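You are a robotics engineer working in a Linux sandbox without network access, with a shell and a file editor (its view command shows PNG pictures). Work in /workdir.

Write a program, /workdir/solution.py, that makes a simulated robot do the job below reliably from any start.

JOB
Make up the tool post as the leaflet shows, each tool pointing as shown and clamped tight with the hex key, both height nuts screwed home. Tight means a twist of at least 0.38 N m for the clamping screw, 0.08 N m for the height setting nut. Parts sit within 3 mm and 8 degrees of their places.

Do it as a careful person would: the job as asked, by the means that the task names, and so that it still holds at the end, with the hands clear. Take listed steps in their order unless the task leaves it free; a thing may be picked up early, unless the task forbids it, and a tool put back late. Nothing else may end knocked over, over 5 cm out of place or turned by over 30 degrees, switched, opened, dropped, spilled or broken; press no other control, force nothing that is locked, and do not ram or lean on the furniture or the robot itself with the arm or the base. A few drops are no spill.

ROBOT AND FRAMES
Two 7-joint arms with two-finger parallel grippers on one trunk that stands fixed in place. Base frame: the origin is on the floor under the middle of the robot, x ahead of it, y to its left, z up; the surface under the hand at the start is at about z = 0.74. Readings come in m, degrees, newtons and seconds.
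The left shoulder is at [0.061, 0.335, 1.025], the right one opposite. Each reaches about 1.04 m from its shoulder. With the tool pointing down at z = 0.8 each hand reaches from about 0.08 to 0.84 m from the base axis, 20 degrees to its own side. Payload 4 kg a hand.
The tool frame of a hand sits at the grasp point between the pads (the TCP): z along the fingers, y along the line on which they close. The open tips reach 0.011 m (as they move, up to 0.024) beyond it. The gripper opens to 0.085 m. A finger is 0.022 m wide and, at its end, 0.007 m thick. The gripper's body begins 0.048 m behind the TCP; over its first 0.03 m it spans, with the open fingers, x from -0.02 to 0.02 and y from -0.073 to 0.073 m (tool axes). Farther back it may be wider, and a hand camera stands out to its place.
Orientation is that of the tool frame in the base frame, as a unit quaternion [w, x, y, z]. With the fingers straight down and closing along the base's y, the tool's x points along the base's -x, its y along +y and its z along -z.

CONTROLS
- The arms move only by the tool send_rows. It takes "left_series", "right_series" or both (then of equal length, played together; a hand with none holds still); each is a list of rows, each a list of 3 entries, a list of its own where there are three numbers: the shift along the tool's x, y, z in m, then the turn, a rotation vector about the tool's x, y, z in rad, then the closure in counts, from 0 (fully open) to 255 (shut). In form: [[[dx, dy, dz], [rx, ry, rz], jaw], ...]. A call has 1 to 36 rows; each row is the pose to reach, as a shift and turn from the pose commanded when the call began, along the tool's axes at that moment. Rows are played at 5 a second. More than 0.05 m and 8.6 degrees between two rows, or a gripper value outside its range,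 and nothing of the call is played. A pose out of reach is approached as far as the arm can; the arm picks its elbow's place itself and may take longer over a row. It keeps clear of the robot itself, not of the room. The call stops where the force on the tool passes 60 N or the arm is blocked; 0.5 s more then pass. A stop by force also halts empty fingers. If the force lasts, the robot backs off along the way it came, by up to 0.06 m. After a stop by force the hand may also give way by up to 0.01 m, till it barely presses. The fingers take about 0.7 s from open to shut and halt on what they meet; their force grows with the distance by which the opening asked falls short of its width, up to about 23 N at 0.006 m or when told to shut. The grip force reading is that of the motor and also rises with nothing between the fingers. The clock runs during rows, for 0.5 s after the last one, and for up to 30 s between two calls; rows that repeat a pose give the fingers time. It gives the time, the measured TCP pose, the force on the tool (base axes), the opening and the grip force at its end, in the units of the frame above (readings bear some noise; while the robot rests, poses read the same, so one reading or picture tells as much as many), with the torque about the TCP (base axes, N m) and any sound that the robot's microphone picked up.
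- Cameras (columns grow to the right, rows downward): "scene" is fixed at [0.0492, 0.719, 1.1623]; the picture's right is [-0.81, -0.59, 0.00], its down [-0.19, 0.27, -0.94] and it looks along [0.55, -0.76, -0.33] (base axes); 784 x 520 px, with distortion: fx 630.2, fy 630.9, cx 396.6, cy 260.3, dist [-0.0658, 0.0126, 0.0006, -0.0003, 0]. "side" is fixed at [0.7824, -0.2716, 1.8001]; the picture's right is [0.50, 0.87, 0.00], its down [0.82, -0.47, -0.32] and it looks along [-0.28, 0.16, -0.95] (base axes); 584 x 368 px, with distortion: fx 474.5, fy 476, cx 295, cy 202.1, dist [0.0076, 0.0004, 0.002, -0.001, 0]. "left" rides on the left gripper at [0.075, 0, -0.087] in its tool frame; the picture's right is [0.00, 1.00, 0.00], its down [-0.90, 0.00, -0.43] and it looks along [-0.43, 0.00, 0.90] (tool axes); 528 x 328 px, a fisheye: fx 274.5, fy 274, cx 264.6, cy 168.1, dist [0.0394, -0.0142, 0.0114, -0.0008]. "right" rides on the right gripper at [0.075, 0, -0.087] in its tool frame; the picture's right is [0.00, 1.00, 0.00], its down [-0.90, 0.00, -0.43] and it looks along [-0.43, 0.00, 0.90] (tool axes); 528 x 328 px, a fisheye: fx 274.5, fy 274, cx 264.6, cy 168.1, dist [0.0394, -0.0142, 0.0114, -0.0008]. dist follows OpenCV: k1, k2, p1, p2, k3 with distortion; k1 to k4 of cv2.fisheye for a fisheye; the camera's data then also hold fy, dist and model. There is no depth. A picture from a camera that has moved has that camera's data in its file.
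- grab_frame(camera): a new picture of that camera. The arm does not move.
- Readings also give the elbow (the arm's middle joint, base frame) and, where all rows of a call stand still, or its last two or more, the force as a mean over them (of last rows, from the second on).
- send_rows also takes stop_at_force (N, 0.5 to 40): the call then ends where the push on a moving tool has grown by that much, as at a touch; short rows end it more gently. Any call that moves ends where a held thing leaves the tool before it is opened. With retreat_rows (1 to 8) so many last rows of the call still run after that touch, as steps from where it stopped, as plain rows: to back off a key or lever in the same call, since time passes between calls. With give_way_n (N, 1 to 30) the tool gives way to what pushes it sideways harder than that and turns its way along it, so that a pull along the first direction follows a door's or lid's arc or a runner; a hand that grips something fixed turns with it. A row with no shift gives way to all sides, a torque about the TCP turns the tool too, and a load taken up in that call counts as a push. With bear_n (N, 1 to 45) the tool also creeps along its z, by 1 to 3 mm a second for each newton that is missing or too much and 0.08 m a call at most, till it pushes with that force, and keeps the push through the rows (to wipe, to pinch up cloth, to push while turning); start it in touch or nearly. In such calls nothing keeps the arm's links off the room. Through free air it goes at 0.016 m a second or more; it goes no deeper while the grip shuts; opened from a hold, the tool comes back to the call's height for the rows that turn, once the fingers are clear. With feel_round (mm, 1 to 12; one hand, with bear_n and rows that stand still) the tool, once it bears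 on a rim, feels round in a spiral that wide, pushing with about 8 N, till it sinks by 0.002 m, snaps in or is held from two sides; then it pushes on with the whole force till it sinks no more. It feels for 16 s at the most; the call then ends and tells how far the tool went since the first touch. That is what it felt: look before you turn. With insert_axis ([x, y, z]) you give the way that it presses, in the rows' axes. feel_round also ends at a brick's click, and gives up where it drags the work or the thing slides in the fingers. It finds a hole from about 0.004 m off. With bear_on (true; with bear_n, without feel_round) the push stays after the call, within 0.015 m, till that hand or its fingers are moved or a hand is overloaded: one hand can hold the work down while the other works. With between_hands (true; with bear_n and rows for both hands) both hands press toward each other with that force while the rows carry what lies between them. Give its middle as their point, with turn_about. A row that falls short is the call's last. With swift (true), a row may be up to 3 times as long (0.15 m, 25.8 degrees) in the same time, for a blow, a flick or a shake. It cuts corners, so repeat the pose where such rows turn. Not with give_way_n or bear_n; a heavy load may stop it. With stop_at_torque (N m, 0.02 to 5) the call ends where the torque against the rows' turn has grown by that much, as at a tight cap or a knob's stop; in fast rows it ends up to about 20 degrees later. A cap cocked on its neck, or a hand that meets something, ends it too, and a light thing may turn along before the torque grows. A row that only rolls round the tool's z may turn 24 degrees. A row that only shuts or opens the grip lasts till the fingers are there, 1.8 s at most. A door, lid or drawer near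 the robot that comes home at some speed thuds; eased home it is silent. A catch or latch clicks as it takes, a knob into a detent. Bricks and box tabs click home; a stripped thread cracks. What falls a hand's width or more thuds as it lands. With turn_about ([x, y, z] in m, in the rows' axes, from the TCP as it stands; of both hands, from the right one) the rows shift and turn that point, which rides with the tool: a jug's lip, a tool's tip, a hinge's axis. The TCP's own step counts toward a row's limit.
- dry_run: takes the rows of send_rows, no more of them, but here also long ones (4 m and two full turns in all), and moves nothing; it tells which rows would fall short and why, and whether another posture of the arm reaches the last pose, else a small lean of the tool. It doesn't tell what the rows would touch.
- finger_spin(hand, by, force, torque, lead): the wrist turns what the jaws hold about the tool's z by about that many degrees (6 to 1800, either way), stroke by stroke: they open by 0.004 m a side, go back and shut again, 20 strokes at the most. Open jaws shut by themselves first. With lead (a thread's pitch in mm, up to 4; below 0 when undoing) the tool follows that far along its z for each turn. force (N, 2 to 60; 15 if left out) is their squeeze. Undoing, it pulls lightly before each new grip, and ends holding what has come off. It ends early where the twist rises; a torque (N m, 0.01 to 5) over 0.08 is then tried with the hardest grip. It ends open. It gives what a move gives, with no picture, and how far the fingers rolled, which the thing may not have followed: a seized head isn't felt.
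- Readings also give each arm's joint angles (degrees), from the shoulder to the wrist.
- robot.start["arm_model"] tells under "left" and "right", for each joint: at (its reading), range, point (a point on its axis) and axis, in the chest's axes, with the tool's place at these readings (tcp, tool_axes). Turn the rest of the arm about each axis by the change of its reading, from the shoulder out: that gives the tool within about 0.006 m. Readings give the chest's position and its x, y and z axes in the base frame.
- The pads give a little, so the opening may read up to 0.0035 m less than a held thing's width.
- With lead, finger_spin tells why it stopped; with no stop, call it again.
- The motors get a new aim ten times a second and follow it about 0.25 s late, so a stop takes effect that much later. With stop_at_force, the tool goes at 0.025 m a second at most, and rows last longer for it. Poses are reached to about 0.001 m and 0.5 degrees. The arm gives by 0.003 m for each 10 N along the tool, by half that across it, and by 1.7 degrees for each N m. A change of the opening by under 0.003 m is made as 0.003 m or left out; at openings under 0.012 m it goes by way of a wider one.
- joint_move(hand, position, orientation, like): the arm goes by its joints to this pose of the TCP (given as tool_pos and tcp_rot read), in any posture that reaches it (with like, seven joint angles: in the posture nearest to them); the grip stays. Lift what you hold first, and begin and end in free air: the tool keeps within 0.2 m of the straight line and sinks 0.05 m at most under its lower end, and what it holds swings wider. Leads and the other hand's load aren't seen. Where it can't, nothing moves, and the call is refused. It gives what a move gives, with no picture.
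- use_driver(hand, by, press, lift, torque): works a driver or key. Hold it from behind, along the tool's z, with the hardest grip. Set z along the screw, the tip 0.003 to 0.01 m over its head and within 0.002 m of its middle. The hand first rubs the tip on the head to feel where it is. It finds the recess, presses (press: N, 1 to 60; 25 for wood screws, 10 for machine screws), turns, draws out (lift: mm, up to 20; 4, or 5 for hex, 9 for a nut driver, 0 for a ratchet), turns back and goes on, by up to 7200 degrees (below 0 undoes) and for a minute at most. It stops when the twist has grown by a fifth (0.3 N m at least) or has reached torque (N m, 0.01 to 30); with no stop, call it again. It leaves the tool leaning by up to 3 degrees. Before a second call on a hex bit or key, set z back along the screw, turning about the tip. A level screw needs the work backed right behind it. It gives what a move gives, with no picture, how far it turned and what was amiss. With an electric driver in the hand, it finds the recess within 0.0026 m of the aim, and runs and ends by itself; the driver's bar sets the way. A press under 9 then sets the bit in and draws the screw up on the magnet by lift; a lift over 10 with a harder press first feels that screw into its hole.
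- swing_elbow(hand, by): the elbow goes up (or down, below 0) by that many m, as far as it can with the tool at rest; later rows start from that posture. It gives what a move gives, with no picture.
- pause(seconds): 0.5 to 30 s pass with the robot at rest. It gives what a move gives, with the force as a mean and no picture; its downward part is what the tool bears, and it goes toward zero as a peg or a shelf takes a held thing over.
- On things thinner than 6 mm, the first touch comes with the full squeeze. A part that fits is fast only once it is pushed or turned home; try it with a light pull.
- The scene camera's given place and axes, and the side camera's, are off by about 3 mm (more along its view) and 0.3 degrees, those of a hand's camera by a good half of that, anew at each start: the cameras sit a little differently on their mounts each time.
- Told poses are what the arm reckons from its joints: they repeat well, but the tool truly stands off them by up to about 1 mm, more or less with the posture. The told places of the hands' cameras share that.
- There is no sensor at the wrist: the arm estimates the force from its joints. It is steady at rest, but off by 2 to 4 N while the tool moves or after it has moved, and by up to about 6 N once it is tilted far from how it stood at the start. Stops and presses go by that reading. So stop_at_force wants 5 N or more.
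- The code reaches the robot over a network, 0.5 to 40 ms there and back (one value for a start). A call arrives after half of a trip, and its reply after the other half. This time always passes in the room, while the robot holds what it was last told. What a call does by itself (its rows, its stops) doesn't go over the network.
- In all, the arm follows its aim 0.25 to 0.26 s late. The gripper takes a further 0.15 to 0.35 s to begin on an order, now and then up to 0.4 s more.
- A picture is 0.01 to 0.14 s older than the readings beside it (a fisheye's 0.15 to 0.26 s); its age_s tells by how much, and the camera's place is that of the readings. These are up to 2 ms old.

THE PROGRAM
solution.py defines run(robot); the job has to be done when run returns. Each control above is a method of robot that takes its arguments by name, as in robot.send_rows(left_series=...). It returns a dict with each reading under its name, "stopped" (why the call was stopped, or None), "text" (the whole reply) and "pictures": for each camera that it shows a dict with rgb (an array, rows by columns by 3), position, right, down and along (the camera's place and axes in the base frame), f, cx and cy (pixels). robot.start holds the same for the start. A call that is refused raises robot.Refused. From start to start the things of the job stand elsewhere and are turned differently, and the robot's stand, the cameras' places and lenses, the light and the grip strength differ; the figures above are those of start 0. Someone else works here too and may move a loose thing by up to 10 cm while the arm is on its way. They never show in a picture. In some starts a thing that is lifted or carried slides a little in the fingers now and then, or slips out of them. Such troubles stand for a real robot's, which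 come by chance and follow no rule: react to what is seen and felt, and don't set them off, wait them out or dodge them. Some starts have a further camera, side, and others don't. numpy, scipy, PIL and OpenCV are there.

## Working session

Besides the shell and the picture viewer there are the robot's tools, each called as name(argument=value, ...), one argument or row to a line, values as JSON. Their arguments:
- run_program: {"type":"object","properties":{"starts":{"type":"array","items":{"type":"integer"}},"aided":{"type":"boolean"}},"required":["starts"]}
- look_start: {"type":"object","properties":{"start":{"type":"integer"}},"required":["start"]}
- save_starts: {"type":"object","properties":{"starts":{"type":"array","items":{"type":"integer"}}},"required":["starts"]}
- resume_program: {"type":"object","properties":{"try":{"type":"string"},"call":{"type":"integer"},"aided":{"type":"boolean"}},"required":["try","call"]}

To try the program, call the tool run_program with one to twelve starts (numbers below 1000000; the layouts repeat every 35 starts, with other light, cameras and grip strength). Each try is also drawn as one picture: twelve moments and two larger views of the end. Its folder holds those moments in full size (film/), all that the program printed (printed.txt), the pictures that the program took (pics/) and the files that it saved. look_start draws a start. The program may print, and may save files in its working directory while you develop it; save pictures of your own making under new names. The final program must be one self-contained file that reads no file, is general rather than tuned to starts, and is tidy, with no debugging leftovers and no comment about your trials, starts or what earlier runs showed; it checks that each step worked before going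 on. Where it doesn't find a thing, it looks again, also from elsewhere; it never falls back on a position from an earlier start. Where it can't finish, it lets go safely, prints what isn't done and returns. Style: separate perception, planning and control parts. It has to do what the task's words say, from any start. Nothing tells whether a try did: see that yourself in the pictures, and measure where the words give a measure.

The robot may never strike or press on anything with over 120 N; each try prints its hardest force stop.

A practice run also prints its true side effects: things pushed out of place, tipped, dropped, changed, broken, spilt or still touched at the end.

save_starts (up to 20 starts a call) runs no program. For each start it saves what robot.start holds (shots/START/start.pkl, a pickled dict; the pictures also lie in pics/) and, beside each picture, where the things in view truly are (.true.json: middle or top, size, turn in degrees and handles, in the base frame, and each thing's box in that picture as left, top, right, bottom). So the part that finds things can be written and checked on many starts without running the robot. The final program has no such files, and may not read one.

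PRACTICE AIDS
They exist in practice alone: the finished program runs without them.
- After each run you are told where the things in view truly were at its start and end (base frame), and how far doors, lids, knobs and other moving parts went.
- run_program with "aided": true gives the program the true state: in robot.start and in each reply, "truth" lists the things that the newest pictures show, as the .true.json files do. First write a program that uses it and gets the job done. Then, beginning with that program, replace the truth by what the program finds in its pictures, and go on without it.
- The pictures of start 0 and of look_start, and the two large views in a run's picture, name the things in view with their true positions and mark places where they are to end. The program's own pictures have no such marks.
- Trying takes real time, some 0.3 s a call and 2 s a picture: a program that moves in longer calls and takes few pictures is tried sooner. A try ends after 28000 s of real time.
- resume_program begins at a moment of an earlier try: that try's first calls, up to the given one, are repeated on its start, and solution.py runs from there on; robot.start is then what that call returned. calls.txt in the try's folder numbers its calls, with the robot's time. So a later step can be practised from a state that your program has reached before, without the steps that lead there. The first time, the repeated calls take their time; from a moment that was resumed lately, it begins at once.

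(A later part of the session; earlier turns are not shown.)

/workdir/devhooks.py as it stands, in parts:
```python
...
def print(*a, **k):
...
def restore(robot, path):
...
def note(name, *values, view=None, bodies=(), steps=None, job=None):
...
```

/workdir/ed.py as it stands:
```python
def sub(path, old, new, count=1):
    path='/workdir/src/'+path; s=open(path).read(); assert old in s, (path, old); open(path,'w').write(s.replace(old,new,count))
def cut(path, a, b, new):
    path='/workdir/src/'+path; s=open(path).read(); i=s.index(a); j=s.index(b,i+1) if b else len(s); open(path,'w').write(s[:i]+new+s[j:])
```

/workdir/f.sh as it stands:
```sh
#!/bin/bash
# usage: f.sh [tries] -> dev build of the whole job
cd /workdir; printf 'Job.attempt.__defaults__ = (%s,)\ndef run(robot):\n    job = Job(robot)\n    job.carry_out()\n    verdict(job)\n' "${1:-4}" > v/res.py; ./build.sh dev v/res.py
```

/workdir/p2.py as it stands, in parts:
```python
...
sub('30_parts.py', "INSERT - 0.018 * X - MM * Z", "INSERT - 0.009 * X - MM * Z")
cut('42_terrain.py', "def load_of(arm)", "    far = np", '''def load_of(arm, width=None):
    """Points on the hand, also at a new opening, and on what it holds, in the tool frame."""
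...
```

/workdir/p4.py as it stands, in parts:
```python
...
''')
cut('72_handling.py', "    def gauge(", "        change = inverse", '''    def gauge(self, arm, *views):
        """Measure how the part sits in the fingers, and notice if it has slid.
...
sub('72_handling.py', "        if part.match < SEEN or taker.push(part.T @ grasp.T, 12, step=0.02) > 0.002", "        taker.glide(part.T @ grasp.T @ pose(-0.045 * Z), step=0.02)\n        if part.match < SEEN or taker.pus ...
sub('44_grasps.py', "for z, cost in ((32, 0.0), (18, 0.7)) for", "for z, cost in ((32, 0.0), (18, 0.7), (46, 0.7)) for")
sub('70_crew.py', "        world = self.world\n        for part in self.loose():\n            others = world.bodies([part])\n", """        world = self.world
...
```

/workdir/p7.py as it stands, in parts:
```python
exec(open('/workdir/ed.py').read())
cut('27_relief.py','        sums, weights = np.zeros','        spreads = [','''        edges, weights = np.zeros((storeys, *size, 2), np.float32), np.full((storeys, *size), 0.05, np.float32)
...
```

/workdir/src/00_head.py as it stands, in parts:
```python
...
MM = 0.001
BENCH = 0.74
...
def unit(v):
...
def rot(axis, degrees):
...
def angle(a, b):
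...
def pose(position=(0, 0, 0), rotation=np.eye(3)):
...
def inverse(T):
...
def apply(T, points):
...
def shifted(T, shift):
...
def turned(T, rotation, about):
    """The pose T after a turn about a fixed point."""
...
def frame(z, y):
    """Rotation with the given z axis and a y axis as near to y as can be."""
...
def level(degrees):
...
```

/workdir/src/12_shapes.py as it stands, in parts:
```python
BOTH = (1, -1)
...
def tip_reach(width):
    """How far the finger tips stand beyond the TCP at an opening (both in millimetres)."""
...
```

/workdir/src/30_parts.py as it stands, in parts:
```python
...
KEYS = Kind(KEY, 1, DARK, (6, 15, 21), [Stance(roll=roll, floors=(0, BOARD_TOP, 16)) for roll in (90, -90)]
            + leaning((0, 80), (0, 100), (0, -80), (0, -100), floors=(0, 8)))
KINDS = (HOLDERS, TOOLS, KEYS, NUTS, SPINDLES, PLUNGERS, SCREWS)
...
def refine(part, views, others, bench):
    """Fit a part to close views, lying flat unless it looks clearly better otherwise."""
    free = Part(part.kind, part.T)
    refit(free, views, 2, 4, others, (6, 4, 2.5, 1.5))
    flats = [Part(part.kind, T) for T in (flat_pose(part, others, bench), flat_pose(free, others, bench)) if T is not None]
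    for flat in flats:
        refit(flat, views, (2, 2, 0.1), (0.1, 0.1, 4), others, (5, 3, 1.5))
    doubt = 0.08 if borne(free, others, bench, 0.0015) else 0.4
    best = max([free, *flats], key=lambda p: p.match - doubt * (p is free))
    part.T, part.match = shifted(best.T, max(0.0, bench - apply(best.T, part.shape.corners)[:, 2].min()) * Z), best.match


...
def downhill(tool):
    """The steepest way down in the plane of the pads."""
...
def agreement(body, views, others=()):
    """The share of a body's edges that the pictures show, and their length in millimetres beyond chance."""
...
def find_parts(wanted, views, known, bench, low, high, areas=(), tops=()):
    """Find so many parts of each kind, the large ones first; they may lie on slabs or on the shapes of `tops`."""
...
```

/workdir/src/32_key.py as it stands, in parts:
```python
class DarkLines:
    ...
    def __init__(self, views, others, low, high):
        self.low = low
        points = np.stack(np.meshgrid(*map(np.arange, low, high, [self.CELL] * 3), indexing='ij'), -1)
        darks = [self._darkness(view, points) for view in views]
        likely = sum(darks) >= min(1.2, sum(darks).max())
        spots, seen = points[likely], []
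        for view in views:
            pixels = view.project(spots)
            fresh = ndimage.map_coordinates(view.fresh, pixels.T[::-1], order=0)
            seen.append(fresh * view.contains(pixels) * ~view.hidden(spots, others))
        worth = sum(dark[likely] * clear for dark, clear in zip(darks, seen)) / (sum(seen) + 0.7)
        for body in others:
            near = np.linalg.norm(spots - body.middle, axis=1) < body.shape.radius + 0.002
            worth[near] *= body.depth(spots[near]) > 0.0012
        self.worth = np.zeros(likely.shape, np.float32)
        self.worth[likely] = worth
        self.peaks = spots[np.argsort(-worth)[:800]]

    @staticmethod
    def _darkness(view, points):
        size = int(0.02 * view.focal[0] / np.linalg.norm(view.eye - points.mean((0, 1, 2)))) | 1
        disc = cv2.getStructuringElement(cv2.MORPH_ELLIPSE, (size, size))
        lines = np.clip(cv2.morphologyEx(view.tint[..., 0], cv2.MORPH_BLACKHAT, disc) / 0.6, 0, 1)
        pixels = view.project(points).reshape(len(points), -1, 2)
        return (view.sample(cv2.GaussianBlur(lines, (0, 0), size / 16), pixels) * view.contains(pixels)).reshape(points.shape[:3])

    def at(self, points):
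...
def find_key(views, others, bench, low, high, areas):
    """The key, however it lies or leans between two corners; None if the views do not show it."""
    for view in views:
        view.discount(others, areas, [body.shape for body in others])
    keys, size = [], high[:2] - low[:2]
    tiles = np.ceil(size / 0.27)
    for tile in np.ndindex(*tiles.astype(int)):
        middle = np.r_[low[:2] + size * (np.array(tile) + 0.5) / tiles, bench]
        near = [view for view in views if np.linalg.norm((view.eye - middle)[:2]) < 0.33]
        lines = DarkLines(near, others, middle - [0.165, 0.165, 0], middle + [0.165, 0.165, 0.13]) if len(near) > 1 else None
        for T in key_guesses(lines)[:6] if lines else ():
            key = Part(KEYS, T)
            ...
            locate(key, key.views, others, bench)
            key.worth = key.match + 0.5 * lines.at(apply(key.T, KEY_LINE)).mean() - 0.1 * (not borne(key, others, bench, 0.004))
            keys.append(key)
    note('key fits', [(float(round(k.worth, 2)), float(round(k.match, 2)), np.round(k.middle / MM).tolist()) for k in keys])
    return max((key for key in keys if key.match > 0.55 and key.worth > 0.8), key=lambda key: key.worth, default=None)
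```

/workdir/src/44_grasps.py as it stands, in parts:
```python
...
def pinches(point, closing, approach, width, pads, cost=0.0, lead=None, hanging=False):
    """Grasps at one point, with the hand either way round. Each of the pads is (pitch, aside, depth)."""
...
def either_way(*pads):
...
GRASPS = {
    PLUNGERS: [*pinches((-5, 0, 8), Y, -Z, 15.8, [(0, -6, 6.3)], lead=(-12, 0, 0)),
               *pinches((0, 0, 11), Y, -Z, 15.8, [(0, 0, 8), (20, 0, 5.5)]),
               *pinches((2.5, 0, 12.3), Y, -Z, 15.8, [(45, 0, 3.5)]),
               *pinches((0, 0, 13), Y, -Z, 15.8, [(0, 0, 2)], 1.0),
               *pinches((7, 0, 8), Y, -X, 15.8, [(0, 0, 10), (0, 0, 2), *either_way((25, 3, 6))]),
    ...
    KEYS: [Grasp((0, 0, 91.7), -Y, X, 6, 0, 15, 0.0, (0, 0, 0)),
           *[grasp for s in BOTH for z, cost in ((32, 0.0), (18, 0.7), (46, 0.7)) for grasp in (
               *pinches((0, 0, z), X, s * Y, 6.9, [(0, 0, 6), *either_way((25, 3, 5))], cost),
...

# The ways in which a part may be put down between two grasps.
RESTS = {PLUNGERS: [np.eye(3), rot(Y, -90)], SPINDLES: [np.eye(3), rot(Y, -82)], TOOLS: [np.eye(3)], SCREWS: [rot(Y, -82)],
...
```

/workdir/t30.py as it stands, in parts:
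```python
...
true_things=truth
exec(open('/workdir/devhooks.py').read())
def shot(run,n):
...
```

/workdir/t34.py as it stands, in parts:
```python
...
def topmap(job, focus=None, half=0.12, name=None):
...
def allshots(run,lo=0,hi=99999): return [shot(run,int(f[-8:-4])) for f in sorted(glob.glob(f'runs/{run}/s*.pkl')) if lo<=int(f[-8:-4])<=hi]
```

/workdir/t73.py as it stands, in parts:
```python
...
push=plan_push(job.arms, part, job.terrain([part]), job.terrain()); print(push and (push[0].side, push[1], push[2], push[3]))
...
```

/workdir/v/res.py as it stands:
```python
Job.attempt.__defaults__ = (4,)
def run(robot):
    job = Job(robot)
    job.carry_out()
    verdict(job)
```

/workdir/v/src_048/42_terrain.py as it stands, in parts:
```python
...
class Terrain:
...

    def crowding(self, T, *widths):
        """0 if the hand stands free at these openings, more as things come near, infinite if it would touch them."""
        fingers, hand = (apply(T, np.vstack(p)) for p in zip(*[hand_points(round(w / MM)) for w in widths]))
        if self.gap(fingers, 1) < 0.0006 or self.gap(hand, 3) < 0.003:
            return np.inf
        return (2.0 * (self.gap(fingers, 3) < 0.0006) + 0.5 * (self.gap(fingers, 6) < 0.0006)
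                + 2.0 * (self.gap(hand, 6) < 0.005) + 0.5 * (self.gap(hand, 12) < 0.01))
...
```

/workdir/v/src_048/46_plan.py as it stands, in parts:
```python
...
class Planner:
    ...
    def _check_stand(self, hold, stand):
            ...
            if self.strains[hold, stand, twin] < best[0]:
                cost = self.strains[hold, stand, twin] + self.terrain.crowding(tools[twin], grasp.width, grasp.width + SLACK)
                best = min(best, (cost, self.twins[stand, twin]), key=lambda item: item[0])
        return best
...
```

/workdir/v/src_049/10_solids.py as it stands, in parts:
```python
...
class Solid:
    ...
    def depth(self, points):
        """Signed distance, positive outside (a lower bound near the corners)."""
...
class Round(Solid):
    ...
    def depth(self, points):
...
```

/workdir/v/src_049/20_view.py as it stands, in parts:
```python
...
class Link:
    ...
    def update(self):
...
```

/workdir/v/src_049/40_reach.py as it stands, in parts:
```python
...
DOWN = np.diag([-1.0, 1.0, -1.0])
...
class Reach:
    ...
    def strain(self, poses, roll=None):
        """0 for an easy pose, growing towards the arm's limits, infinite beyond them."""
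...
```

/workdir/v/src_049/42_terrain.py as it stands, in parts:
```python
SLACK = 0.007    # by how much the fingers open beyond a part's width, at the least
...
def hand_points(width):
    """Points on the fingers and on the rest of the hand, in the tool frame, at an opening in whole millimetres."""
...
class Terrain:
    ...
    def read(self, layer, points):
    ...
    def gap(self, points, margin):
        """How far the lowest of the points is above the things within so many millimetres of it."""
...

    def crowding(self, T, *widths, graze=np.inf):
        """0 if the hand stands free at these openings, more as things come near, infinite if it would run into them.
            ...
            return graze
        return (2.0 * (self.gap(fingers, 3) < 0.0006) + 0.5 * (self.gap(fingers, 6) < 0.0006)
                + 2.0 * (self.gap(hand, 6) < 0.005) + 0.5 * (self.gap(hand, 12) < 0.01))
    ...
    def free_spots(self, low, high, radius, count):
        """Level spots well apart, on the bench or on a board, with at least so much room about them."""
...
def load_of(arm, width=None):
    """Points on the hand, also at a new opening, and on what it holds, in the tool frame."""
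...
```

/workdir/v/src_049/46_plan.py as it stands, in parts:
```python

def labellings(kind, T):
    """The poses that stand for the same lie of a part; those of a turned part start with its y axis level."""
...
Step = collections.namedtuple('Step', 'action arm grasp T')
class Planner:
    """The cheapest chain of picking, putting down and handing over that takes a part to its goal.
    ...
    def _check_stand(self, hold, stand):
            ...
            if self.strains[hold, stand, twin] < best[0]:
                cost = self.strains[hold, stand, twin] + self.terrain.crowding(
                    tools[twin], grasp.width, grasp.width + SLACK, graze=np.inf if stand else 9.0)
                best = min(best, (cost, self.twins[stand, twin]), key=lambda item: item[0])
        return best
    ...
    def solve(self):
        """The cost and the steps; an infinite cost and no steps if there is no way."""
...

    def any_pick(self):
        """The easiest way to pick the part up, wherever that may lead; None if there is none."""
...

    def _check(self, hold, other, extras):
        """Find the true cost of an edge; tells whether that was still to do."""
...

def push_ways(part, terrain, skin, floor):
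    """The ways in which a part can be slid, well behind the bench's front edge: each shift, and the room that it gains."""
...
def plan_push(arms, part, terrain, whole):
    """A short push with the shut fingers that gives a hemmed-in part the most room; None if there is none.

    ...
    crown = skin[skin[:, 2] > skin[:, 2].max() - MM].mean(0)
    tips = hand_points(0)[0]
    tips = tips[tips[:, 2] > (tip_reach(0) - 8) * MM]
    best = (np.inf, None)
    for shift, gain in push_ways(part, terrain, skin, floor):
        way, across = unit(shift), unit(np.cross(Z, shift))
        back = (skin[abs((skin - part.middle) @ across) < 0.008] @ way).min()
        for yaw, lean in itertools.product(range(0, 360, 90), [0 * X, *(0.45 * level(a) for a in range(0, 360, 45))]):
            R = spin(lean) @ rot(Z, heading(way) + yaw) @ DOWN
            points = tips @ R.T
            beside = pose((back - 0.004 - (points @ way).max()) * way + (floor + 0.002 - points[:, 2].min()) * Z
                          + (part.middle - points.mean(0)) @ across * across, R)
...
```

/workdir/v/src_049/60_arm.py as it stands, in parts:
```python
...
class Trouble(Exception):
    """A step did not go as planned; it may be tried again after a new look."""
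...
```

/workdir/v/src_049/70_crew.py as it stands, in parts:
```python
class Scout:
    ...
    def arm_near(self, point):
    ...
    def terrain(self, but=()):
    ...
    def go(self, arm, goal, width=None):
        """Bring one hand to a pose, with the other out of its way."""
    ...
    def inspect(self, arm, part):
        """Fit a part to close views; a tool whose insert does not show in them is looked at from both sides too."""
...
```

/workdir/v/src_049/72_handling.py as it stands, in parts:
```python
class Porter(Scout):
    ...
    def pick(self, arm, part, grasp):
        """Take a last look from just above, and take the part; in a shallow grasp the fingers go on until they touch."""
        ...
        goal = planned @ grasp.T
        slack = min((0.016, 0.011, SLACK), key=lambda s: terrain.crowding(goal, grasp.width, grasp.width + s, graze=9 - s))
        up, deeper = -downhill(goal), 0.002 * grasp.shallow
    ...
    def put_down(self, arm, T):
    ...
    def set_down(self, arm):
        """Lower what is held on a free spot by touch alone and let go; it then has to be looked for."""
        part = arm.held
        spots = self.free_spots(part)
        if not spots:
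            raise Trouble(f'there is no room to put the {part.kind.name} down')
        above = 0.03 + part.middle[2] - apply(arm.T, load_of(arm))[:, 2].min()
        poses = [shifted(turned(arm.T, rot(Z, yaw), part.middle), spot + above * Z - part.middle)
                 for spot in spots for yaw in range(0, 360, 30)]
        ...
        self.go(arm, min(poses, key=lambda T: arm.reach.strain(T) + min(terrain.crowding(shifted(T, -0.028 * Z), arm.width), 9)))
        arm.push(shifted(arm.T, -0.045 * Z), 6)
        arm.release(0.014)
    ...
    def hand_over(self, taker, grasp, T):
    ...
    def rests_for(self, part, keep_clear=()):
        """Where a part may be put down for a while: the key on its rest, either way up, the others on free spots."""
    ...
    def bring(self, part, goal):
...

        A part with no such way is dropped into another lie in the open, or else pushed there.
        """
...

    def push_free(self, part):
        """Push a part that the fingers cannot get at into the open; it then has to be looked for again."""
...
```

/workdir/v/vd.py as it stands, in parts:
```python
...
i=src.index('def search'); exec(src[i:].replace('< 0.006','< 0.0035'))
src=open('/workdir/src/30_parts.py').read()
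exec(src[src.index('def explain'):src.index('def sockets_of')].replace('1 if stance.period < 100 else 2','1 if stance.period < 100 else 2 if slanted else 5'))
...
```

```bash
cd /workdir && cat > v/e.py <<'EOF'
exec(open('/workdir/ed.py').read())
cut('32_key.py', "        for body in others:\n            near", "    @staticmethod", """        solid = np.zeros(likely.shape, bool)
        for body in others:
            near = np.linalg.norm(points - body.middle, axis=-1) < body.shape.radius + 0.002
            solid[near] |= body.depth(points[near]) < 0.0012
        self.worth = np.zeros(likely.shape, np.float32)
        self.worth[likely] = worth = worth * ~solid[likely]
        self.peaks = spots[np.argsort(-worth)[:800]]
        roofed = np.logical_or.accumulate(solid[..., ::-1], -1)[..., ::-1] & ~solid    # where the key would be out of sight
        self.worth[roofed] = self.worth[roofed].clip(0.4)

""")
sub('32_key.py', """            key.worth = key.match +""", """            key.evidence = agreement(key, key.views, others)[1]
            key.worth = key.match +""")
sub('32_key.py', "float(round(k.match, 2)), ", "float(round(k.match, 2)), round(k.evidence), ")
sub('32_key.py', "    return max((key for key in keys if key.match > 0.55 and key.worth > 0.8), key=lambda key: key.worth, default=None)", """    keys = [key for key in keys if key.match > 0.55 and key.worth > 0.8 and key.evidence > 30]
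    return max(keys, key=lambda key: key.worth + key.evidence / 500, default=None)""")
EOF
python3 v/e.py && ./f.sh && (python3 t76.py 0 3 7 > v/o1.txt 2>&1 &  python3 t76.py 4 5 > v/o2.txt 2>&1; wait); cut -c1-330 v/o1.txt v/o2.txt
```

```text
3209 solution.py
   1141 key fits [(0.67, 0.49, 37, [612.0, 7.0, 759.0]), (0.71, 0.56, 37, [611.0, 49.0, 777.0]), (1.06, 0.77, 86, [602.0, -27.0, 792.0]), (0.78, 0.55, 27, [612.0, 43.0, 761.0]), (0.46, 0.55, -30, [612.0, 7.0, 781.0]), (0.51, 0.52, 13, [611.0, -0.0, 784.0])] 
049_start11/c1141 6 [592.14 -34.98 872.7 ] (array([602.14, -27.03, 791.87]), np.float64(0.77)) 29.3
   899 key fits [(1.1, 0.86, -45, [464.0, -41.0, 745.0]), (1.22, 0.91, 202, [464.0, -42.0, 743.0]), (1.22, 0.91, 201, [464.0, -42.0, 743.0]), (0.72, 0.65, 47, [468.0, -42.0, 755.0]), (0.89, 0.72, 34, [471.0, -41.0, 758.0]), (0.59, 0.46, 18, [472.0, -26.0, 760.0])] 
049_start15/c0899 6 [594.98 -30.13 871.3 ] (array([464.49, -41.85, 743.  ]), np.float64(0.91)) 20.6
   744 key fits [(0.57, 0.41, 6, [618.0, -5.0, 767.0]), (0.54, 0.39, -9, [618.0, -7.0, 799.0]), (0.44, 0.42, -7, [615.0, -4.0, 776.0]), (0.61, 0.42, 25, [619.0, -12.0, 760.0]), (0.44, 0.41, -8, [615.0, -27.0, 776.0]), (0.44, 0.42, -5, [615.0, -4.0, 776.0])] 
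049_start22/c0744 11 [549.98 -16.42 847.38] None 35.9
   1153 key fits [(0.76, 0.46, 36, [615.0, -12.0, 776.0]), (0.96, 0.72, 26, [611.0, -4.0, 762.0]), (0.6, 0.5, 29, [616.0, -12.0, 782.0]), (0.63, 0.43, -1, [616.0, -8.0, 792.0]), (0.95, 0.83, 102, [609.0, -1.0, 761.0]), (0.8, 0.56, 52, [613.0, -10.0, 758.0])] 
048_start19/c1153 6 [611.29  -6.74 757.83] (array([609.36,  -1.45, 761.3 ]), np.float64(0.83)) 29.8
   1170 key fits [(1.05, 0.81, 124, [611.0, -1.0, 760.0]), (0.67, 0.52, 75, [620.0, -12.0, 757.0]), (0.17, 0.22, -10, [618.0, -4.0, 785.0]), (0.17, 0.08, -48, [681.0, -131.0, 782.0]), (0.63, 0.48, 48, [622.0, -14.0, 753.0]), (0.07, 0.06, -40, [687.0, -90.0, 825.0])] 
048_start19/c1170 5 [609.62  -1.1  758.64] (array([611.44,  -1.38, 759.9 ]), np.float64(0.81)) 21.6
```

```bash
cd /workdir && cat > v/e.py <<'EOF'
exec(open('/workdir/ed.py').read())
sub('32_key.py', "key.evidence = agreement(key, key.views, others)[1]", "key.match, key.evidence = agreement(key, key.views, others)")
sub('30_parts.py', """    part.T, part.match = shifted(best.T, max(0.0, bench - apply(best.T, part.shape.corners)[:, 2].min()) * Z), best.match
""", """    sunk = max(0.0, bench - apply(best.T, part.shape.corners)[:, 2].min())
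    part.T = shifted(best.T, sunk * Z)
    part.match = best.match if sunk < 0.003 else agreement(part, views, others)[0]
""")
# grasps
cut('44_grasps.py', "           *[grasp for s in BOTH for z, cost in ((32, 0.0)", "# The ways in which", """           *[grasp for s in BOTH for z, cost in ((32, 0.0), (18, 0.7), (46, 0.7)) for grasp in pinches(
               (0, 0, z), X, s * Y, 6.9, [(0, 0, 6), (0, 0, 2), *either_way((25, 3, 5))], cost)]]}

""")
sub('44_grasps.py', """def labellings(kind, T):""", """def grip_sites(kind, T):
    \"\"\"Where two fingers can pinch a part that lies at a pose: a point, the line of closing, and the width, in its frame.\"\"\"
    if kind is KEYS:
        bars = [*[(z * Z, Z) for z in range(8, 78, 6)], *[(91.7 * Z + x * X, X) for x in (16, 26)]]
        return [(point, rot(along, roll) @ unit(np.cross(T[2, :3] + 1e-6, along)), 6.5)
                for point, along in bars for roll in ((0, -25, 25) if abs(T[2, :3] @ along) < 0.7 else range(0, 180, 30))]
    sites = {}
    for twin, grasp in itertools.product(inverse(T) @ labellings(kind, T), GRASPS[kind]):
        point, closing = apply(twin, grasp.point) / MM, twin[:3, :3] @ grasp.T[:3, 1]
        sites[(*np.round(point / 5), *np.round(np.outer(closing, closing).ravel(), 1))] = point, closing, grasp.width / MM
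    return list(sites.values())


def makeshift_grasps(kind, T):
    \"\"\"All kinds of holds on a part that lies at a pose, also mere nips with a corner of the pads.\"\"\"
    pads = [(0, 2), (0, 4), (0, 6.5), (0, 11), *[(s * aside, depth) for s in BOTH for aside, depth in ((6, 4), (8.5, 2))]]
    for point, closing, width in grip_sites(kind, T):
        slope = T[2, :3] @ closing
        if abs(slope) < 0.5:
            off_middle = np.linalg.norm(np.cross(point * MM - kind.shape.middle, T[2, :3]))
            yield from pinches(point, closing, unit(slope * closing - T[2, :3]), width,
                               [(pitch, *pad) for pitch in range(-60, 61, 15) for pad in pads], 3 * abs(slope) + 30 * off_middle)


def labellings(kind, T):""")
cut('46_plan.py', "    def any_pick(self):", "    def _check(self", "")
sub('46_plan.py', """                cost = self.strains[hold, stand, twin] + self.terrain.crowding(
                    tools[twin], grasp.width, grasp.width + SLACK, graze=np.inf if stand else 9.0)
""", """                cost = self.strains[hold, stand, twin] + self.terrain.crowding(tools[twin], grasp.width, grasp.width + SLACK)
""")
cut('42_terrain.py', "    def crowding(self", "        return (2.0 *", '''    def crowding(self, T, *widths):
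        """0 if the hand stands free at these openings, more as things come near, infinite if it would run into them."""
        fingers, hand = (apply(T, np.vstack(p)) for p in zip(*[hand_points(round(w / MM)) for w in widths]))
        if self.gap(fingers, 1) < 0.0006 or self.gap(hand, 3) < 0.003:
            return np.inf
''')
sub('46_plan.py', "def push_ways(", '''def plan_makeshift(arms, part, terrain):
    """The best way to get hold of a part at all, only to put it down in the open; None if there is none."""
    grasps = list(makeshift_grasps(part.kind, part.T))
    if not grasps:
        return None
    tools = part.T @ np.array([grasp.T for grasp in grasps])
    above = tools.copy()
    above[:, 2, 3] += 0.035
    costs = np.array([grasp.cost + sum(count for failed, count in part.failures.items()
                                       if np.linalg.norm(failed.point - grasp.point) < 0.01) for grasp in grasps])
    costs = np.array([costs + np.maximum(arm.reach.strain(tools), arm.reach.strain(above)) for arm in arms])
    best = (np.inf, None)
    for side, k in zip(*np.unravel_index(np.argsort(costs, None), costs.shape)):
        grasp = grasps[k]
        if costs[side, k] >= best[0]:
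            break
        cost = costs[side, k] + terrain.crowding(tools[k], grasp.width, grasp.width + SLACK)
        if cost < best[0] and comes_free(part, grasp):
            best = cost, Step('pick', arms[side], grasp, part.T)
    return best[1]


def comes_free(part, grasp):
    """Whether the open hand clears the part itself, on its way down to a grasp."""
    points, up = np.vstack(hand_points(round((grasp.width + SLACK) / MM))), -downhill(part.T @ grasp.T)
    return all(part.depth(apply(part.T @ grasp.T, points) + height * up).min() > 0.001 for height in (0, 0.01, 0.02, 0.03))


def plan_set_down(arm, terrain, spots):
    """A pose of the tool that has the held part on one of the spots, as flat as can be and easy to pick up again."""
    part, load, choices = arm.held, load_of(arm), []
    ring = np.array([radius * level(a) + 0.05 * Z for radius in (0.06, 0.09, 0.12) for a in range(0, 360, 20)])
    tilts = [rot(Y, pitch) @ rot(X, roll) @ DOWN for pitch in range(-60, 61, 15) for roll in (0, -20, 20)]
    for spot, tilt in itertools.product(spots, [arm.T[:3, :3], *tilts]):
        middle = tilt @ apply(arm.grip, part.shape.middle)
        height = middle[2] - (load @ tilt[2]).min()
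        cost = (height / 0.004 + angle(tilt[2], arm.T[2, :3]) / 60 + 3 * (terrain.gap(spot + ring, 0) < 0)
                + min(arm.reach.strain(pose(spot + 0.04 * X, DOWN)), 4) + 4 * (np.linalg.norm(spot - part.middle * [1, 1, 0] - spot[2] * Z) < 0.05))
        poses = [turned(pose(spot + (height + 0.002) * Z - middle, tilt), rot(Z, yaw), spot) for yaw in range(0, 360, 30)]
        choices += zip(cost + arm.reach.strain(poses) + arm.reach.strain([shifted(T, 0.03 * Z) for T in poses]), poses)
    choices = sorted((choice for choice in choices if np.isfinite(choice[0])), key=lambda choice: choice[0])[:150]
    return min(choices, key=lambda choice: choice[0] + min(terrain.crowding(choice[1], arm.width + 0.014), 20), default=(0, None))[1]


def push_ways(''')
cut('72_handling.py', "        part = arm.held\n        spots = self.free_spots(part)", "        arm.push(shifted(arm.T, -0.045", """        part = arm.held
        T = plan_set_down(arm, self.terrain(), self.free_spots(part))
        if T is None:
            raise Trouble(f'there is no room to put the {part.kind.name} down')
        self.go(arm, shifted(T, 0.028 * Z))
""")
sub('72_handling.py', "terrain.crowding(goal, grasp.width, grasp.width + s, graze=9 - s))", "min(terrain.crowding(goal, grasp.width, grasp.width + s), 9 - s))")
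cut('72_handling.py', "        A part with no such way", "    def push_free", '''        A part with no such way is taken as best can be and laid in the open, or else pushed there.
        """
        for _ in range(10):
            holder = next((arm for arm in self.arms if arm.held is part), None)
            if holder and holder.grasp not in GRASPS[part.kind]:
                self.set_down(holder)
            cost, steps = Planner(self.arms, self.terrain([part]), part, goal, self.rests_for(part)).solve()
            note('plan', part.kind.name, cost, steps=steps)
            step = steps[0] if steps else None
            if holder and not step:
                self.set_down(holder)
            elif step and step.action == 'place':
                return step
            elif step and step.action == 'pass':
                self.hand_over(step.arm, step.grasp, step.T)
            elif step and step.action == 'put':
                self.put_down(step.arm, step.T)
            elif not part.views:
                self.inspect(step.arm if step else self.arm_near(part.middle), part)
            else:
                self.take_up(part, step)
        raise Trouble(f'the {part.kind.name} did not get into the right grasp')

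    def take_up(self, part, step):
        """Pick a part up as planned; after two failures in a makeshift grasp, and after one more push it elsewhere."""
        failures = sum(part.failures.values())
        if failures >= 2 or not step:
            step = plan_makeshift(self.arms, part, self.terrain([part])) if failures < 3 else None
            note('makeshift', step and (step.arm.side, step.grasp.point / MM, (step.T @ step.grasp.T)[:3, 2], step.grasp.cost))
        if not step:
            self.push_free(part)
        part.T = step.T
        self.pick(step.arm, part, step.grasp)

''')
EOF
python3 v/e.py && ./f.sh && cat t73.py t61.py devhooks.py | head -150
```

```text
Traceback (most recent call last):
  File "/workdir/v/e.py", line 13, in <module>
    sub('44_grasps.py', """def labellings(kind, T):""", """def grip_sites(kind, T):
    ~~~^^^^^^^^^^^^^^^^^^^^^^^^^^^^^^^^^^^^^^^^^^^^^^^^^^^^^^^^^^^^^^^^^^^^^^^^^^^^
  File "<string>", line 2, in sub
AssertionError: ('/workdir/src/44_grasps.py', 'def labellings(kind, T):')
```

```bash
cd /workdir && python3 - <<'EOF'
s=open('v/e.py').read()
i=s.index("sub('44_grasps.py', \"\"\"def labellings")
s="exec(open('/workdir/ed.py').read())\n"+s[i:].replace("sub('44_grasps.py', \"\"\"def labellings","sub('46_plan.py', \"\"\"def labellings",1)
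open('v/e.py','w').write(s)
EOF
python3 v/e.py && ./f.sh && cat t73.py t61.py devhooks.py | cut -c1-260
```

```text
3268 solution.py
exec(open('/workdir/t34.py').read())
run, st = sys.argv[1].split('/'); kind={k.name:k for k in KINDS}[sys.argv[2]]; lo,hi=int(sys.argv[3]),int(sys.argv[4])
job=restore(None,run+'/'+st); w=job.world
views=allshots(run,lo,hi)
part=min((p for p in w.parts if p.kind is kind and not p.seat), key=lambda p: np.linalg.norm(p.middle-views[-1].eye))
if len(sys.argv)>5: part.T=shifted(part.T,np.array(eval(sys.argv[5]))*MM-part.middle)
locate(part,views[-2:],w.bodies([part]),BENCH); print(part.middle*1e3, part.match, apply(part.T,part.shape.corners)[:,2].min()-BENCH)
job.key_used=True
goal=Goal(job.key_poses(SCREW_SEATS[0],0.005), fitting_leads(KEYS), 0.015*Z, job.arms[0]) if kind is KEYS else Goal(job.rests_for(part), resting_leads(kind))
P=Planner(job.arms, job.terrain([part]), part, goal, job.rests_for(part)); c,s=P.solve(); a=P.any_pick(); print(c,desc(s), a and desc([a]))
why(job,part,goal)
push=plan_push(job.arms, part, job.terrain([part]), job.terrain()); print(push and (push[0].side, push[1], push[2], push[3]))
cv2.imwrite('v/a.png', np.hstack([cv2.resize(views[-1].rgb[:,:,::-1],(644,400)), topmap(job, part.middle)]))
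exec(open('/workdir/t34.py').read())
import sys
job=restore(None,'047_start8/'+sorted(os.path.basename(f)[:-6] for f in glob.glob('runs/047_start8/*.state'))[2])
w=job.world; w.parts=[]
print(w.block.T[:3,3],[b.middle for b in w.fixtures])
block=w.block.T
def goal_for(seat):
    k=seat.kind; leads=fitting_leads(k); h=0
    via={PLUNGERS:0.017*seat.side*Y,SPINDLES:0.035*Z,HOLDERS:0.047*Z,TOOLS:np.array([32, seat.side * 8, 63]) * MM,SCREWS:0.017*Z,NUTS:0.013*Z}[k]
    if k is TOOLS: leads={g:l for g,l in leads.items() if g.point[0]*-seat.side>0}
    h={SCREWS:SCREW_SINK+MM,NUTS:NUT_SINK}.get(k,0)
    return Goal([shifted(block@T,h*Z) for T in seat.poses],leads,block[:3,:3]@via)
rng=np.random.default_rng(0)
extra={TOOLS:[rot(X,90),rot(X,180),rot(X,-90)],HOLDERS:[rot(X,-90)],SCREWS:[],NUTS:[],SPINDLES:[],PLUNGERS:[]}
for k in KINDS:
    if k is KEYS: continue
    for R,leaning_ in [(s.rotation,s.leaning) for s in k.stances]+[(R,False) for R in extra[k]]:
        out=[]
        for i in range(4):
            seat=[s for s in SEATS if s.kind is k][-(i%2)]
            part=Part(k,np.eye(4)); w.parts=[]
            spots=job.free_spots(part); spot=spots[rng.integers(min(6,len(spots)))]
            part.T=shifted(resting(k.shape,rot(Z,rng.uniform(0,360))@R,0),spot); w.parts=[part]
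            c,s=Planner(job.arms, job.terrain([part]), part, goal_for(seat), job.rests_for(part)).solve()
            out.append('%.1f/%d'%(c,len(s)))
        print(k.name,np.round(np.degrees(rotvec(R))),leaning_,out,flush=True)


import pickle, time, os, re
np.set_printoptions(precision=2, suppress=True, linewidth=200)
_call = Arm.call
import builtins
LOG = None
def print(*a, **k):
    global LOG
    if 'dev.py' in __import__('sys').argv[0] or __import__('os').getcwd() == '/workdir': return builtins.print(*a, **k)
    LOG = LOG or open('log.txt', 'w')
    k['flush'] = True; builtins.print(*a, **k, file=LOG)
    if isinstance(a[0], str) and not a[0].startswith((' ', '==')): builtins.print(CALLS[0], *[str(v)[:150] for v in a], flush=True)
def verdict(job):
    if job.world.home is None or 'truth' not in job.robot.start: return
    seen = {}
    for arm in job.arms:
        try: views = job.close_views(arm, job.world.block.middle, 1, 0.26)
        except Trouble: continue
        for v in views:
            for t in v.truth or []: seen[t['name'], tuple(np.round(t['centre'], 2))] = t
    job.let_be()
    block = [t for t in seen.values() if 'block' in t['name']]
    spindles = [t for t in seen.values() if 'spindle' in t['name'] and abs(t['centre'][2] - 0.81) < 0.01]
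    B = job.world.block.T
    if block: B = pose([*block[0]['centre'][:2], BENCH], B[:3, :3])
    elif len(spindles) == 2: B = pose([*np.mean([t['centre'][:2] for t in spindles], 0), BENCH], B[:3, :3])
    out = []
    for seat in SEATS[2:]:
        c = apply(B @ seat.T, seat.kind.shape.corners); c = (c.min(0) + c.max(0)) / 2
        ts = [t for t in seen.values() if seat.kind.name in t['name'] and ('holder' in t['name']) == (seat.kind is HOLDERS) and 'board' not in t['name']]
        t = min(ts, key=lambda t: np.linalg.norm(t['centre'] - c), default=None)
        if t is None: out.append(seat.name[4:] + ' unseen'); continue
        d = (t['centre'] - c) @ B[:3, :3] / MM
        turn = 0 if seat.kind.round else min(abs(wrap(t['yaw'] - heading((B @ T)[:3, 0]) - {TOOLS: 90}.get(seat.kind, 0))) for T in seat.poses) if seat.kind is not SPINDLES else abs((t['yaw'] - heading(B[:3, 0])) % 60 - 30)
        if np.linalg.norm(d) > 2.2 or turn > 5 or t['tilt'] > 3: out.append('%s %s turn %d tilt %d' % (seat.name[4:], np.round(d, 1), turn, t['tilt']))
    print('VERDICT', 'fine' if not out else out, 'wall', round(time.time() - T0))
SHOTS = []
CALLS = [0]
T0 = time.time()
def look(self, name=''):
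    r = self.robot.grab_frame(camera=self.side); pic = r['pictures'][self.side]
    CALLS[0] += 1
    pickle.dump({'pic': pic, 'side': self.side, 'T': self.T, 'width': self.width, 'name': name, 'mount': self.mount}, open('s%04d.pkl' % CALLS[0], 'wb'))
    v = self.view(pic); v.number = CALLS[0]; v.truth = r.get('truth')
    return v
def call(self, control, **a):
    CALLS[0] += 1
    try:
        return _call(self, control, **a)
    except Trouble as e:
        if 'refused' in str(e): CALLS[0] -= 1
        raise
    finally:
        r = self.readings
        ex = [l for l in r['text'].split('\n') if l and not l.startswith(('left_', 'right_', 'chest', 't:')) and 'joints allow' not in l]
        ex = [l.split('; the commanded')[0].replace('the force on the tool changed by as much as was asked', 'force') for l in ex]
        if ex: print('  #', CALLS[0], r.get('t'), control, ex, self.force)
Arm.look, Arm.call = look, call
GLOBALS = {'block': BLOCK, 'rest': REST, 'leaflet': LEAFLET, 'L': BOARDS[1], 'R': BOARDS[-1], **{'shape ' + k.name: k.shape for k in KINDS}, **{'kind ' + k.name: k for k in KINDS},
           **{s.name: s for s in SEATS}, **{f'grasp {k.name} {i}': g for k in KINDS for i, g in enumerate(GRASPS[k])}}
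CLASSES = {c.__name__: c for c in (Job, Arm, World, Body, Part, Reach)}
def save(job, name, step=None):
    ids = {id(v): k for k, v in GLOBALS.items()}; ids[id(job.robot)] = 'robot'; ids.update({id(c): 'class ' + n for n, c in CLASSES.items()}); ids[id(job.arms[0].readings)] = 'readings'
    class P(pickle.Pickler):
        def persistent_id(self, o): return 'view' if isinstance(o, View) else ids.get(id(o))
    with open(name + '.state', 'wb') as f: P(f).dump((job, CALLS[0], step, {k: v for k, v in job.arms[0].readings.items() if k not in ('pictures', 'truth')}))
def restore(robot, path):
    readings = {}
    class U(pickle.Unpickler):
        def persistent_load(self, k): return {'robot': robot, 'view': None, 'readings': readings}[k] if k in ('robot', 'view', 'readings') else CLASSES[k[6:]] if k.startswith('class ') else GLOBALS[k]
    job, CALLS[0], step, old = U(open('/workdir/runs/' + path + '.state', 'rb')).load()
    readings.update(old)
    if robot: readings.update(robot.start)
    for p in job.world.parts: p.views = []
    job.step = step
    for a in job.arms: a.stand = pose([0.42, a.sign * 0.52, 1.05], rot(Z, a.sign * 130) @ DOWN)
    if not hasattr(job.world, 'key_home'): job.world.key_home = getattr(job, 'key_home', None); job.key_used = job.world.key_home is not None
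    return job
def resume(robot, path, last=None):
    job = restore(robot, path)
    names = [n for n, _ in job.steps()]
    if last:
        steps = job.steps()[:names.index(last) + 1]; job.steps = lambda: steps
    job.carry_out(names.index(job.step))
    if not last: verdict(job)
def show(view, bodies, name, half=None, size=400):
    uv = view.project(apply(bodies[0].T, bodies[0].shape.corners)); c = (uv.min(0) + uv.max(0)) / 2; h = half or max((uv.max(0) - uv.min(0)).max() / 2 * 1.5, 30)
    s = size / 2 / h; M = np.array([[s, 0, size / 2 - s * c[0]], [0, s, size / 2 - s * c[1]]])
    im = cv2.warpAffine(view.rgb[:, :, ::-1].copy(), M, (size, size), flags=cv2.INTER_CUBIC); im = (255 * (im / 255.) ** 0.7).astype(np.uint8)
    for b in bodies[:1] + [b for b in bodies[1:] if np.linalg.norm(b.middle - bodies[0].middle) < 0.12]:
        t = Trace(b, view, 2, [o for o in bodies if o is not b])
        for p, k in zip(t.pixels, t.match()): cv2.circle(im, tuple(np.round((s * (p - c) + size / 2) * 16).astype(int).tolist()), 14, (0, int(255 * k), int(255 * (1 - k))), -1, cv2.LINE_AA, 4)
    cv2.putText(im, '%d %s' % (CALLS[0], name), (3, 14), 0, 0.5, (0, 255, 255), 1)
    cv2.imwrite('o%04d_%s.jpg' % (CALLS[0], name.replace(' ', '_')), im)
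def desc(steps): return ' | '.join('%s %s g%d tilt%d'%(s.action,s.arm.side[0],[k for k in GRASPS.values() if s.grasp in k][0].index(s.grasp),angle((s.T@s.grasp.T)[:3,2],-Z))+(' @%s'%np.round(s.T[:3,3],2) if s.action in('put','pass') else '') for s in steps)
def note(name, *values, view=None, bodies=(), steps=None, job=None):
    if job:
        drift(job)
        print('==', CALLS[0], *values, 't', job.arms[0].readings['t'], 'wall', round(time.time() - T0), 'cpu', round(time.process_time()), flush=True)
        steps = vars(job).pop('steps', None)
        if values[0] in dict(job.steps()): save(job, 'c%04d' % CALLS[0], values[0])
        if steps: job.steps = steps
        return
    if view is not None and getattr(view, 'truth', None) and name != 'block':
        b = bodies[0]; c = apply(b.T, b.shape.corners); c = (c.min(0) + c.max(0)) / 2
        ts = [t for t in view.truth if {'ends': 'tool'}.get(b.shape.name, b.shape.name) in t['name'] and ('holder' in t['name']) == (b.shape.name == 'holder') and 'board' not in t['name']]
        if ts:
            t = min(ts, key=lambda t: np.linalg.norm(t['centre'] - c))
            values = (*values, 'TRUE', (t['centre'] - c) / MM, 'yaw', t['yaw'], round(heading(b.T[:3, 0])), 'tilt', t['tilt'], round(angle(b.T[:3, 2], Z), 1))
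    print('  ', CALLS[0], name, *[round(float(v), 2) if isinstance(v, (float, np.floating)) else v for v in values], desc(steps) if steps else '', flush=True)
    if view is not None: show(view, bodies, name)
def truth(arm, name, radius=0.12):
    r = arm.robot.grab_frame(camera=arm.side); CALLS[0] += 1
    for t in r.get('truth') or []:
        if name in t['name'] and np.linalg.norm(np.array(t['centre'][:2]) - arm.T[:2, 3]) < radius: print('   truth', t['name'], t['centre'], t['yaw'], t['tilt'])
def nearest(w, kind, xy):
    return min((p for p in w.parts if p.kind is kind), key=lambda p: np.linalg.norm(p.middle[:2] - xy))
def rel(crew, T): return (inverse(crew.world.block.T) @ T)[:3, 3] / MM
def at(crew, x, y, z, yaw=0): return crew.world.block.T @ pose(np.array([x, y, z]) * MM, rot(Z, yaw))
DRIFT = {}
def drift(job, label=''):
    if job.world.home is None or 'truth' not in job.robot.start: return
    seen = job.robot.grab_frame(camera='scene').get('truth') or []; CALLS[0] += 1
    block = [t for t in seen if 'block' in t['name']]
    if not block: return
    B = pose([*block[0]['centre'][:2], BENCH], job.world.block.T[:3, :3]); out = []
    now = {'block': np.r_[(B - job.world.home)[:3, 3] / MM, block[0]['yaw']]}
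    for part in job.world.parts:
        seat = part.seat
        if not seat: continue
        c = apply(B @ seat.T, seat.kind.shape.corners); c = (c.min(0) + c.max(0)) / 2
        ts = [t for t in seen if seat.kind.name in t['name'] and ('holder' in t['name']) == (seat.kind is HOLDERS) and 'board' not in t['name']]
        t = min(ts, key=lambda t: np.linalg.norm(t['centre'] - c), default=None)
        if t is None or np.linalg.norm(t['centre'] - c) > 0.03: continue
        turn = 0 if seat.kind.round else (t['yaw'] - block[0]['yaw'] + 30) % 60 - 30 if seat.kind is SPINDLES else (t['yaw'] - block[0]['yaw'] + 45) % 90 - 45
        now[seat.name[4:]] = np.r_[(t['centre'] - c) @ B[:3, :3] / MM, turn]
        if k not in DRIFT or abs(v - DRIFT[k])[:3].max() > 0.7 or abs(v - DRIFT[k])[3] > 1.5:
            DRIFT[k] = v; out.append('%s %s' % (k, np.round(v, 1)))
    if out: print('  ', CALLS[0], 'DRIFT', label, '; '.join(out))
FORCE = False
```

```bash
cd /workdir && cat > v/e.py <<'EOF'
exec(open('/workdir/ed.py').read())
sub('46_plan.py', """    tips = hand_points(0)[0]
    tips = tips[tips[:, 2] > (tip_reach(0) - 8) * MM]
    best = (np.inf, None)
    for shift, gain in push_ways(part, terrain, skin, floor):
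        way, across = unit(shift), unit(np.cross(Z, shift))
""", """    leans = [0 * X, *(lean * level(a) for lean in (0.45, 0.75) for a in range(0, 360, 45))]
    best = (np.inf, None)

    def beyond_reach(point):
        return max(0.0, min(np.linalg.norm((point - arm.reach.shoulder)[:2]) for arm in arms) - 0.66)

    for shift, gain in push_ways(part, terrain, skin, floor):
        gain += 600 * (beyond_reach(part.middle) - beyond_reach(part.middle + shift))
        way, across = unit(shift), unit(np.cross(Z, shift))
""")
sub('46_plan.py', "itertools.product(range(0, 360, 90), [0 * X, *(0.45 * level(a) for a in range(0, 360, 45))]):", "itertools.product(range(0, 360, 90), leans):")
sub('46_plan.py', """            points = tips @ R.T
""", """            points = hand_points(0)[0] @ R.T
            points = points[points[:, 2] < points[:, 2].min() + 0.003]
""")
sub('46_plan.py', "that gives a hemmed-in part the most room;", "that brings a part into the open and within reach;")
s=open('/workdir/devhooks.py').read().replace("(Job, Arm, World, Body, Part, Reach)}","(Job, Arm, World, Body, Part, Reach, Grasp)}"); open('/workdir/devhooks.py','w').write(s)
EOF
python3 v/e.py && ./f.sh && cat > t77.py <<'EOF'
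exec(open('/workdir/t34.py').read())
cases=[('049_start12/c0773','key',757,765),('049_start12/c0808','key',792,800),('049_start15/c0928','key',919,928),('049_start16/c0325','holder',310,325),('049_start23/c0434','tool',420,434),('049_start11/c1141','find',1141,1159),('048_start19/c1153','find',1119,1137)]
ims=[]
for st,kn,lo,hi in [cases[int(a)] for a in sys.argv[1:]] or cases:
    job=restore(None,st); w=job.world; views=allshots(st.split('/')[0],lo,hi)
    kind=KEYS if kn=='find' else {k.name:k for k in KINDS}[kn]
    part=min((p for p in w.parts if p.kind is kind and not p.seat), key=lambda p: np.linalg.norm(p.middle-views[-1].eye))
    if kn=='find':
        w.parts.remove(part); part=w.find_parts({KEYS:1},views,part.middle-0.13,part.middle+0.13)[0]; w.parts.append(part)
    t=time.process_time(); s=plan_makeshift(job.arms,part,job.terrain([part])); t1=time.process_time()-t
    print(st,part.middle*1e3, s and (s.arm.side,s.grasp.point*1e3,(s.T@s.grasp.T)[:3,2],round(s.grasp.cost,2),s.grasp.shallow, job.terrain([part]).crowding(s.T@s.grasp.T,s.grasp.width+SLACK)),round(t1,1))
    t=time.process_time(); push=plan_push(job.arms, part, job.terrain([part]), job.terrain()); print('  push',push and (push[0].side, push[1][:3,2], push[2]*1e3, push[3]),round(time.process_time()-t,1))
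    im=topmap(job,part.middle)
    def dots(P,col):
        for p in P: 
            q=np.round(200-(p-part.middle)[:2]/0.12*200).astype(int); cv2.circle(im,(int(q[1]),int(q[0])),1,col,-1)
    if s:
        arm=s.arm; arm.held,arm.grasp,arm.grip=part,s.grasp,inverse(s.grasp.T); T0_=arm.T
        P=apply(s.T@s.grasp.T,hand_points(round(s.grasp.width/MM)+7)[0]); dots(P[P[:,2]<P[:,2].min()+0.012],(0,0,255))
        tool=s.T@s.grasp.T; x,y,z,w_=Rotation.from_matrix(tool[:3,:3]).as_quat(); arm.readings.update({arm.side+'_tool_pos':tool[:3,3],arm.side+'_tcp_rot':[w_,x,y,z],arm.side+'_width':s.grasp.width})
        t=time.process_time(); T=plan_set_down(arm,job.terrain(),job.free_spots(part)); c=apply(T@arm.grip,part.shape.corners)
        print('  set',T[:3,3]*1e3,T[:3,2],(c[:,2].min()-BENCH)*1e3,(c[:,2].max()-BENCH)*1e3,round(time.process_time()-t,1))
    if push:
        P=apply(push[1],hand_points(0)[0]); P=P[P[:,2]<P[:,2].min()+0.004]; dots(P,(255,255,255)); dots(P+push[2],(150,150,150))
    ims.append(im)
while len(ims)%4: ims.append(ims[0]*0)
cv2.imwrite('v/a.png',np.vstack([np.hstack(ims[i:i+4]) for i in range(0,len(ims),4)]))
EOF
time python3 t77.py 2>&1 | cut -c1-250
```

```text
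3273 solution.py
049_start12/c0773 [563.26 105.02 743.05] ('right', array([ 0.,  0., 62.]), array([-0., -0., -1.]), np.float64(1.61), True, np.float64(0.5)) 1.1
  push ('left', array([ 0.,  0., -1.]), array([-26.  , -45.03,   0.  ]), False) 2.0
  set [465.75 122.58 767.52] [ 0.  0. -1.] 2.0000095367432857 8.081281336617007 0.3
049_start12/c0808 [543.42  69.21 743.01] ('right', array([ 0.,  0., 56.]), array([-0., -0., -1.]), np.float64(1.43), True, np.float64(0.5)) 0.8
  push ('right', array([ 0.31, -0.31, -0.9 ]), array([-12.42,  46.36,   0.  ]), False) 1.4
  set [455.5  144.16 767.47] [-0. -0. -1.] 2.0000095367431747 8.02156900608364 0.3
049_start15/c0928 [470.36 -18.34 742.99] ('left', array([0., 0., 8.]), array([ 0., -0., -1.]), np.float64(2.81), True, np.float64(0.5)) 1.2
  push None 0.2
  set [566.77 447.76 767.44] [-0.  0. -1.] 2.0000095367430637 7.995556294839945 0.3
049_start16/c0325 [ 853.5  -380.63  767.54] ('right', array([-4., -0., 49.]), array([ 0.39,  0.32, -0.87]), np.float64(0.9), False, np.float64(0.0)) 0.3
  push ('right', array([ 0.48,  0.48, -0.73]), array([-52.,   0.,   0.]), True) 1.5
  set [ 704.03 -381.93  808.73] [ 0.18  0.47 -0.87] 2.0000095367432857 57.004326544809025 0.3
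049_start23/c0434 [ 572.36 -330.1   750.32] ('right', array([-3., -0.,  5.]), array([-0.06,  0.08, -0.99]), np.float64(0.4), False, np.float64(0.0)) 0.3
  push ('right', array([ 0.,  0., -1.]), array([-13.46, -50.23,   0.  ]), True) 1.5
  set [ 706.37 -379.54  769.83] [ 0.08  0.06 -0.99] 2.0000095367431747 24.048280732900885 0.4
   1141 key fits [(0.66, 0.47, 37, [612.0, 7.0, 759.0]), (0.62, 0.48, 37, [611.0, 49.0, 777.0]), (0.93, 0.64, 86, [602.0, -27.0, 792.0]), (0.66, 0.44, 27, [612.0, 43.0, 761.0]), (0.02, 0.11, -30, [612.0, 7.0, 781.0]), (0.38, 0.38, 13, [611.0, -0.0, 7
049_start11/c1141 [602.14 -27.03 791.87] ('right', array([16. ,  0. , 91.7]), array([-0., -0., -1.]), np.float64(1.3), False, np.float64(0.0)) 1.1
  push ('right', array([ 0.,  0., -1.]), array([-50.23, -13.46,   0.  ]), True) 0.6
  set [ 459.11 -412.86  811.95] [-0.11  0.88 -0.47] 2.0000095367431747 72.80331265214213 0.3
   1153 key fits [(0.73, 0.42, 36, [615.0, -12.0, 776.0]), (0.66, 0.41, 26, [611.0, -4.0, 762.0]), (0.77, 0.64, 85, [610.0, -2.0, 762.0]), (0.49, 0.29, -1, [616.0, -8.0, 792.0]), (0.86, 0.74, 102, [609.0, -1.0, 761.0]), (0.72, 0.48, 52, [613.0, -10.0
048_start19/c1153 [609.36  -1.45 761.3 ] ('right', array([ 0.,  0., 26.]), array([-0.2 ,  0.46, -0.87]), np.float64(1.01), False, np.float64(0.5)) 0.7
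  push None 0.2
  set [ 604.64 -341.8   774.4 ] [-0.04  0.42 -0.91] 2.0000095367431747 24.716543164258198 0.3
real	0m47.287s
user	0m52.076s
sys	0m1.439s
```

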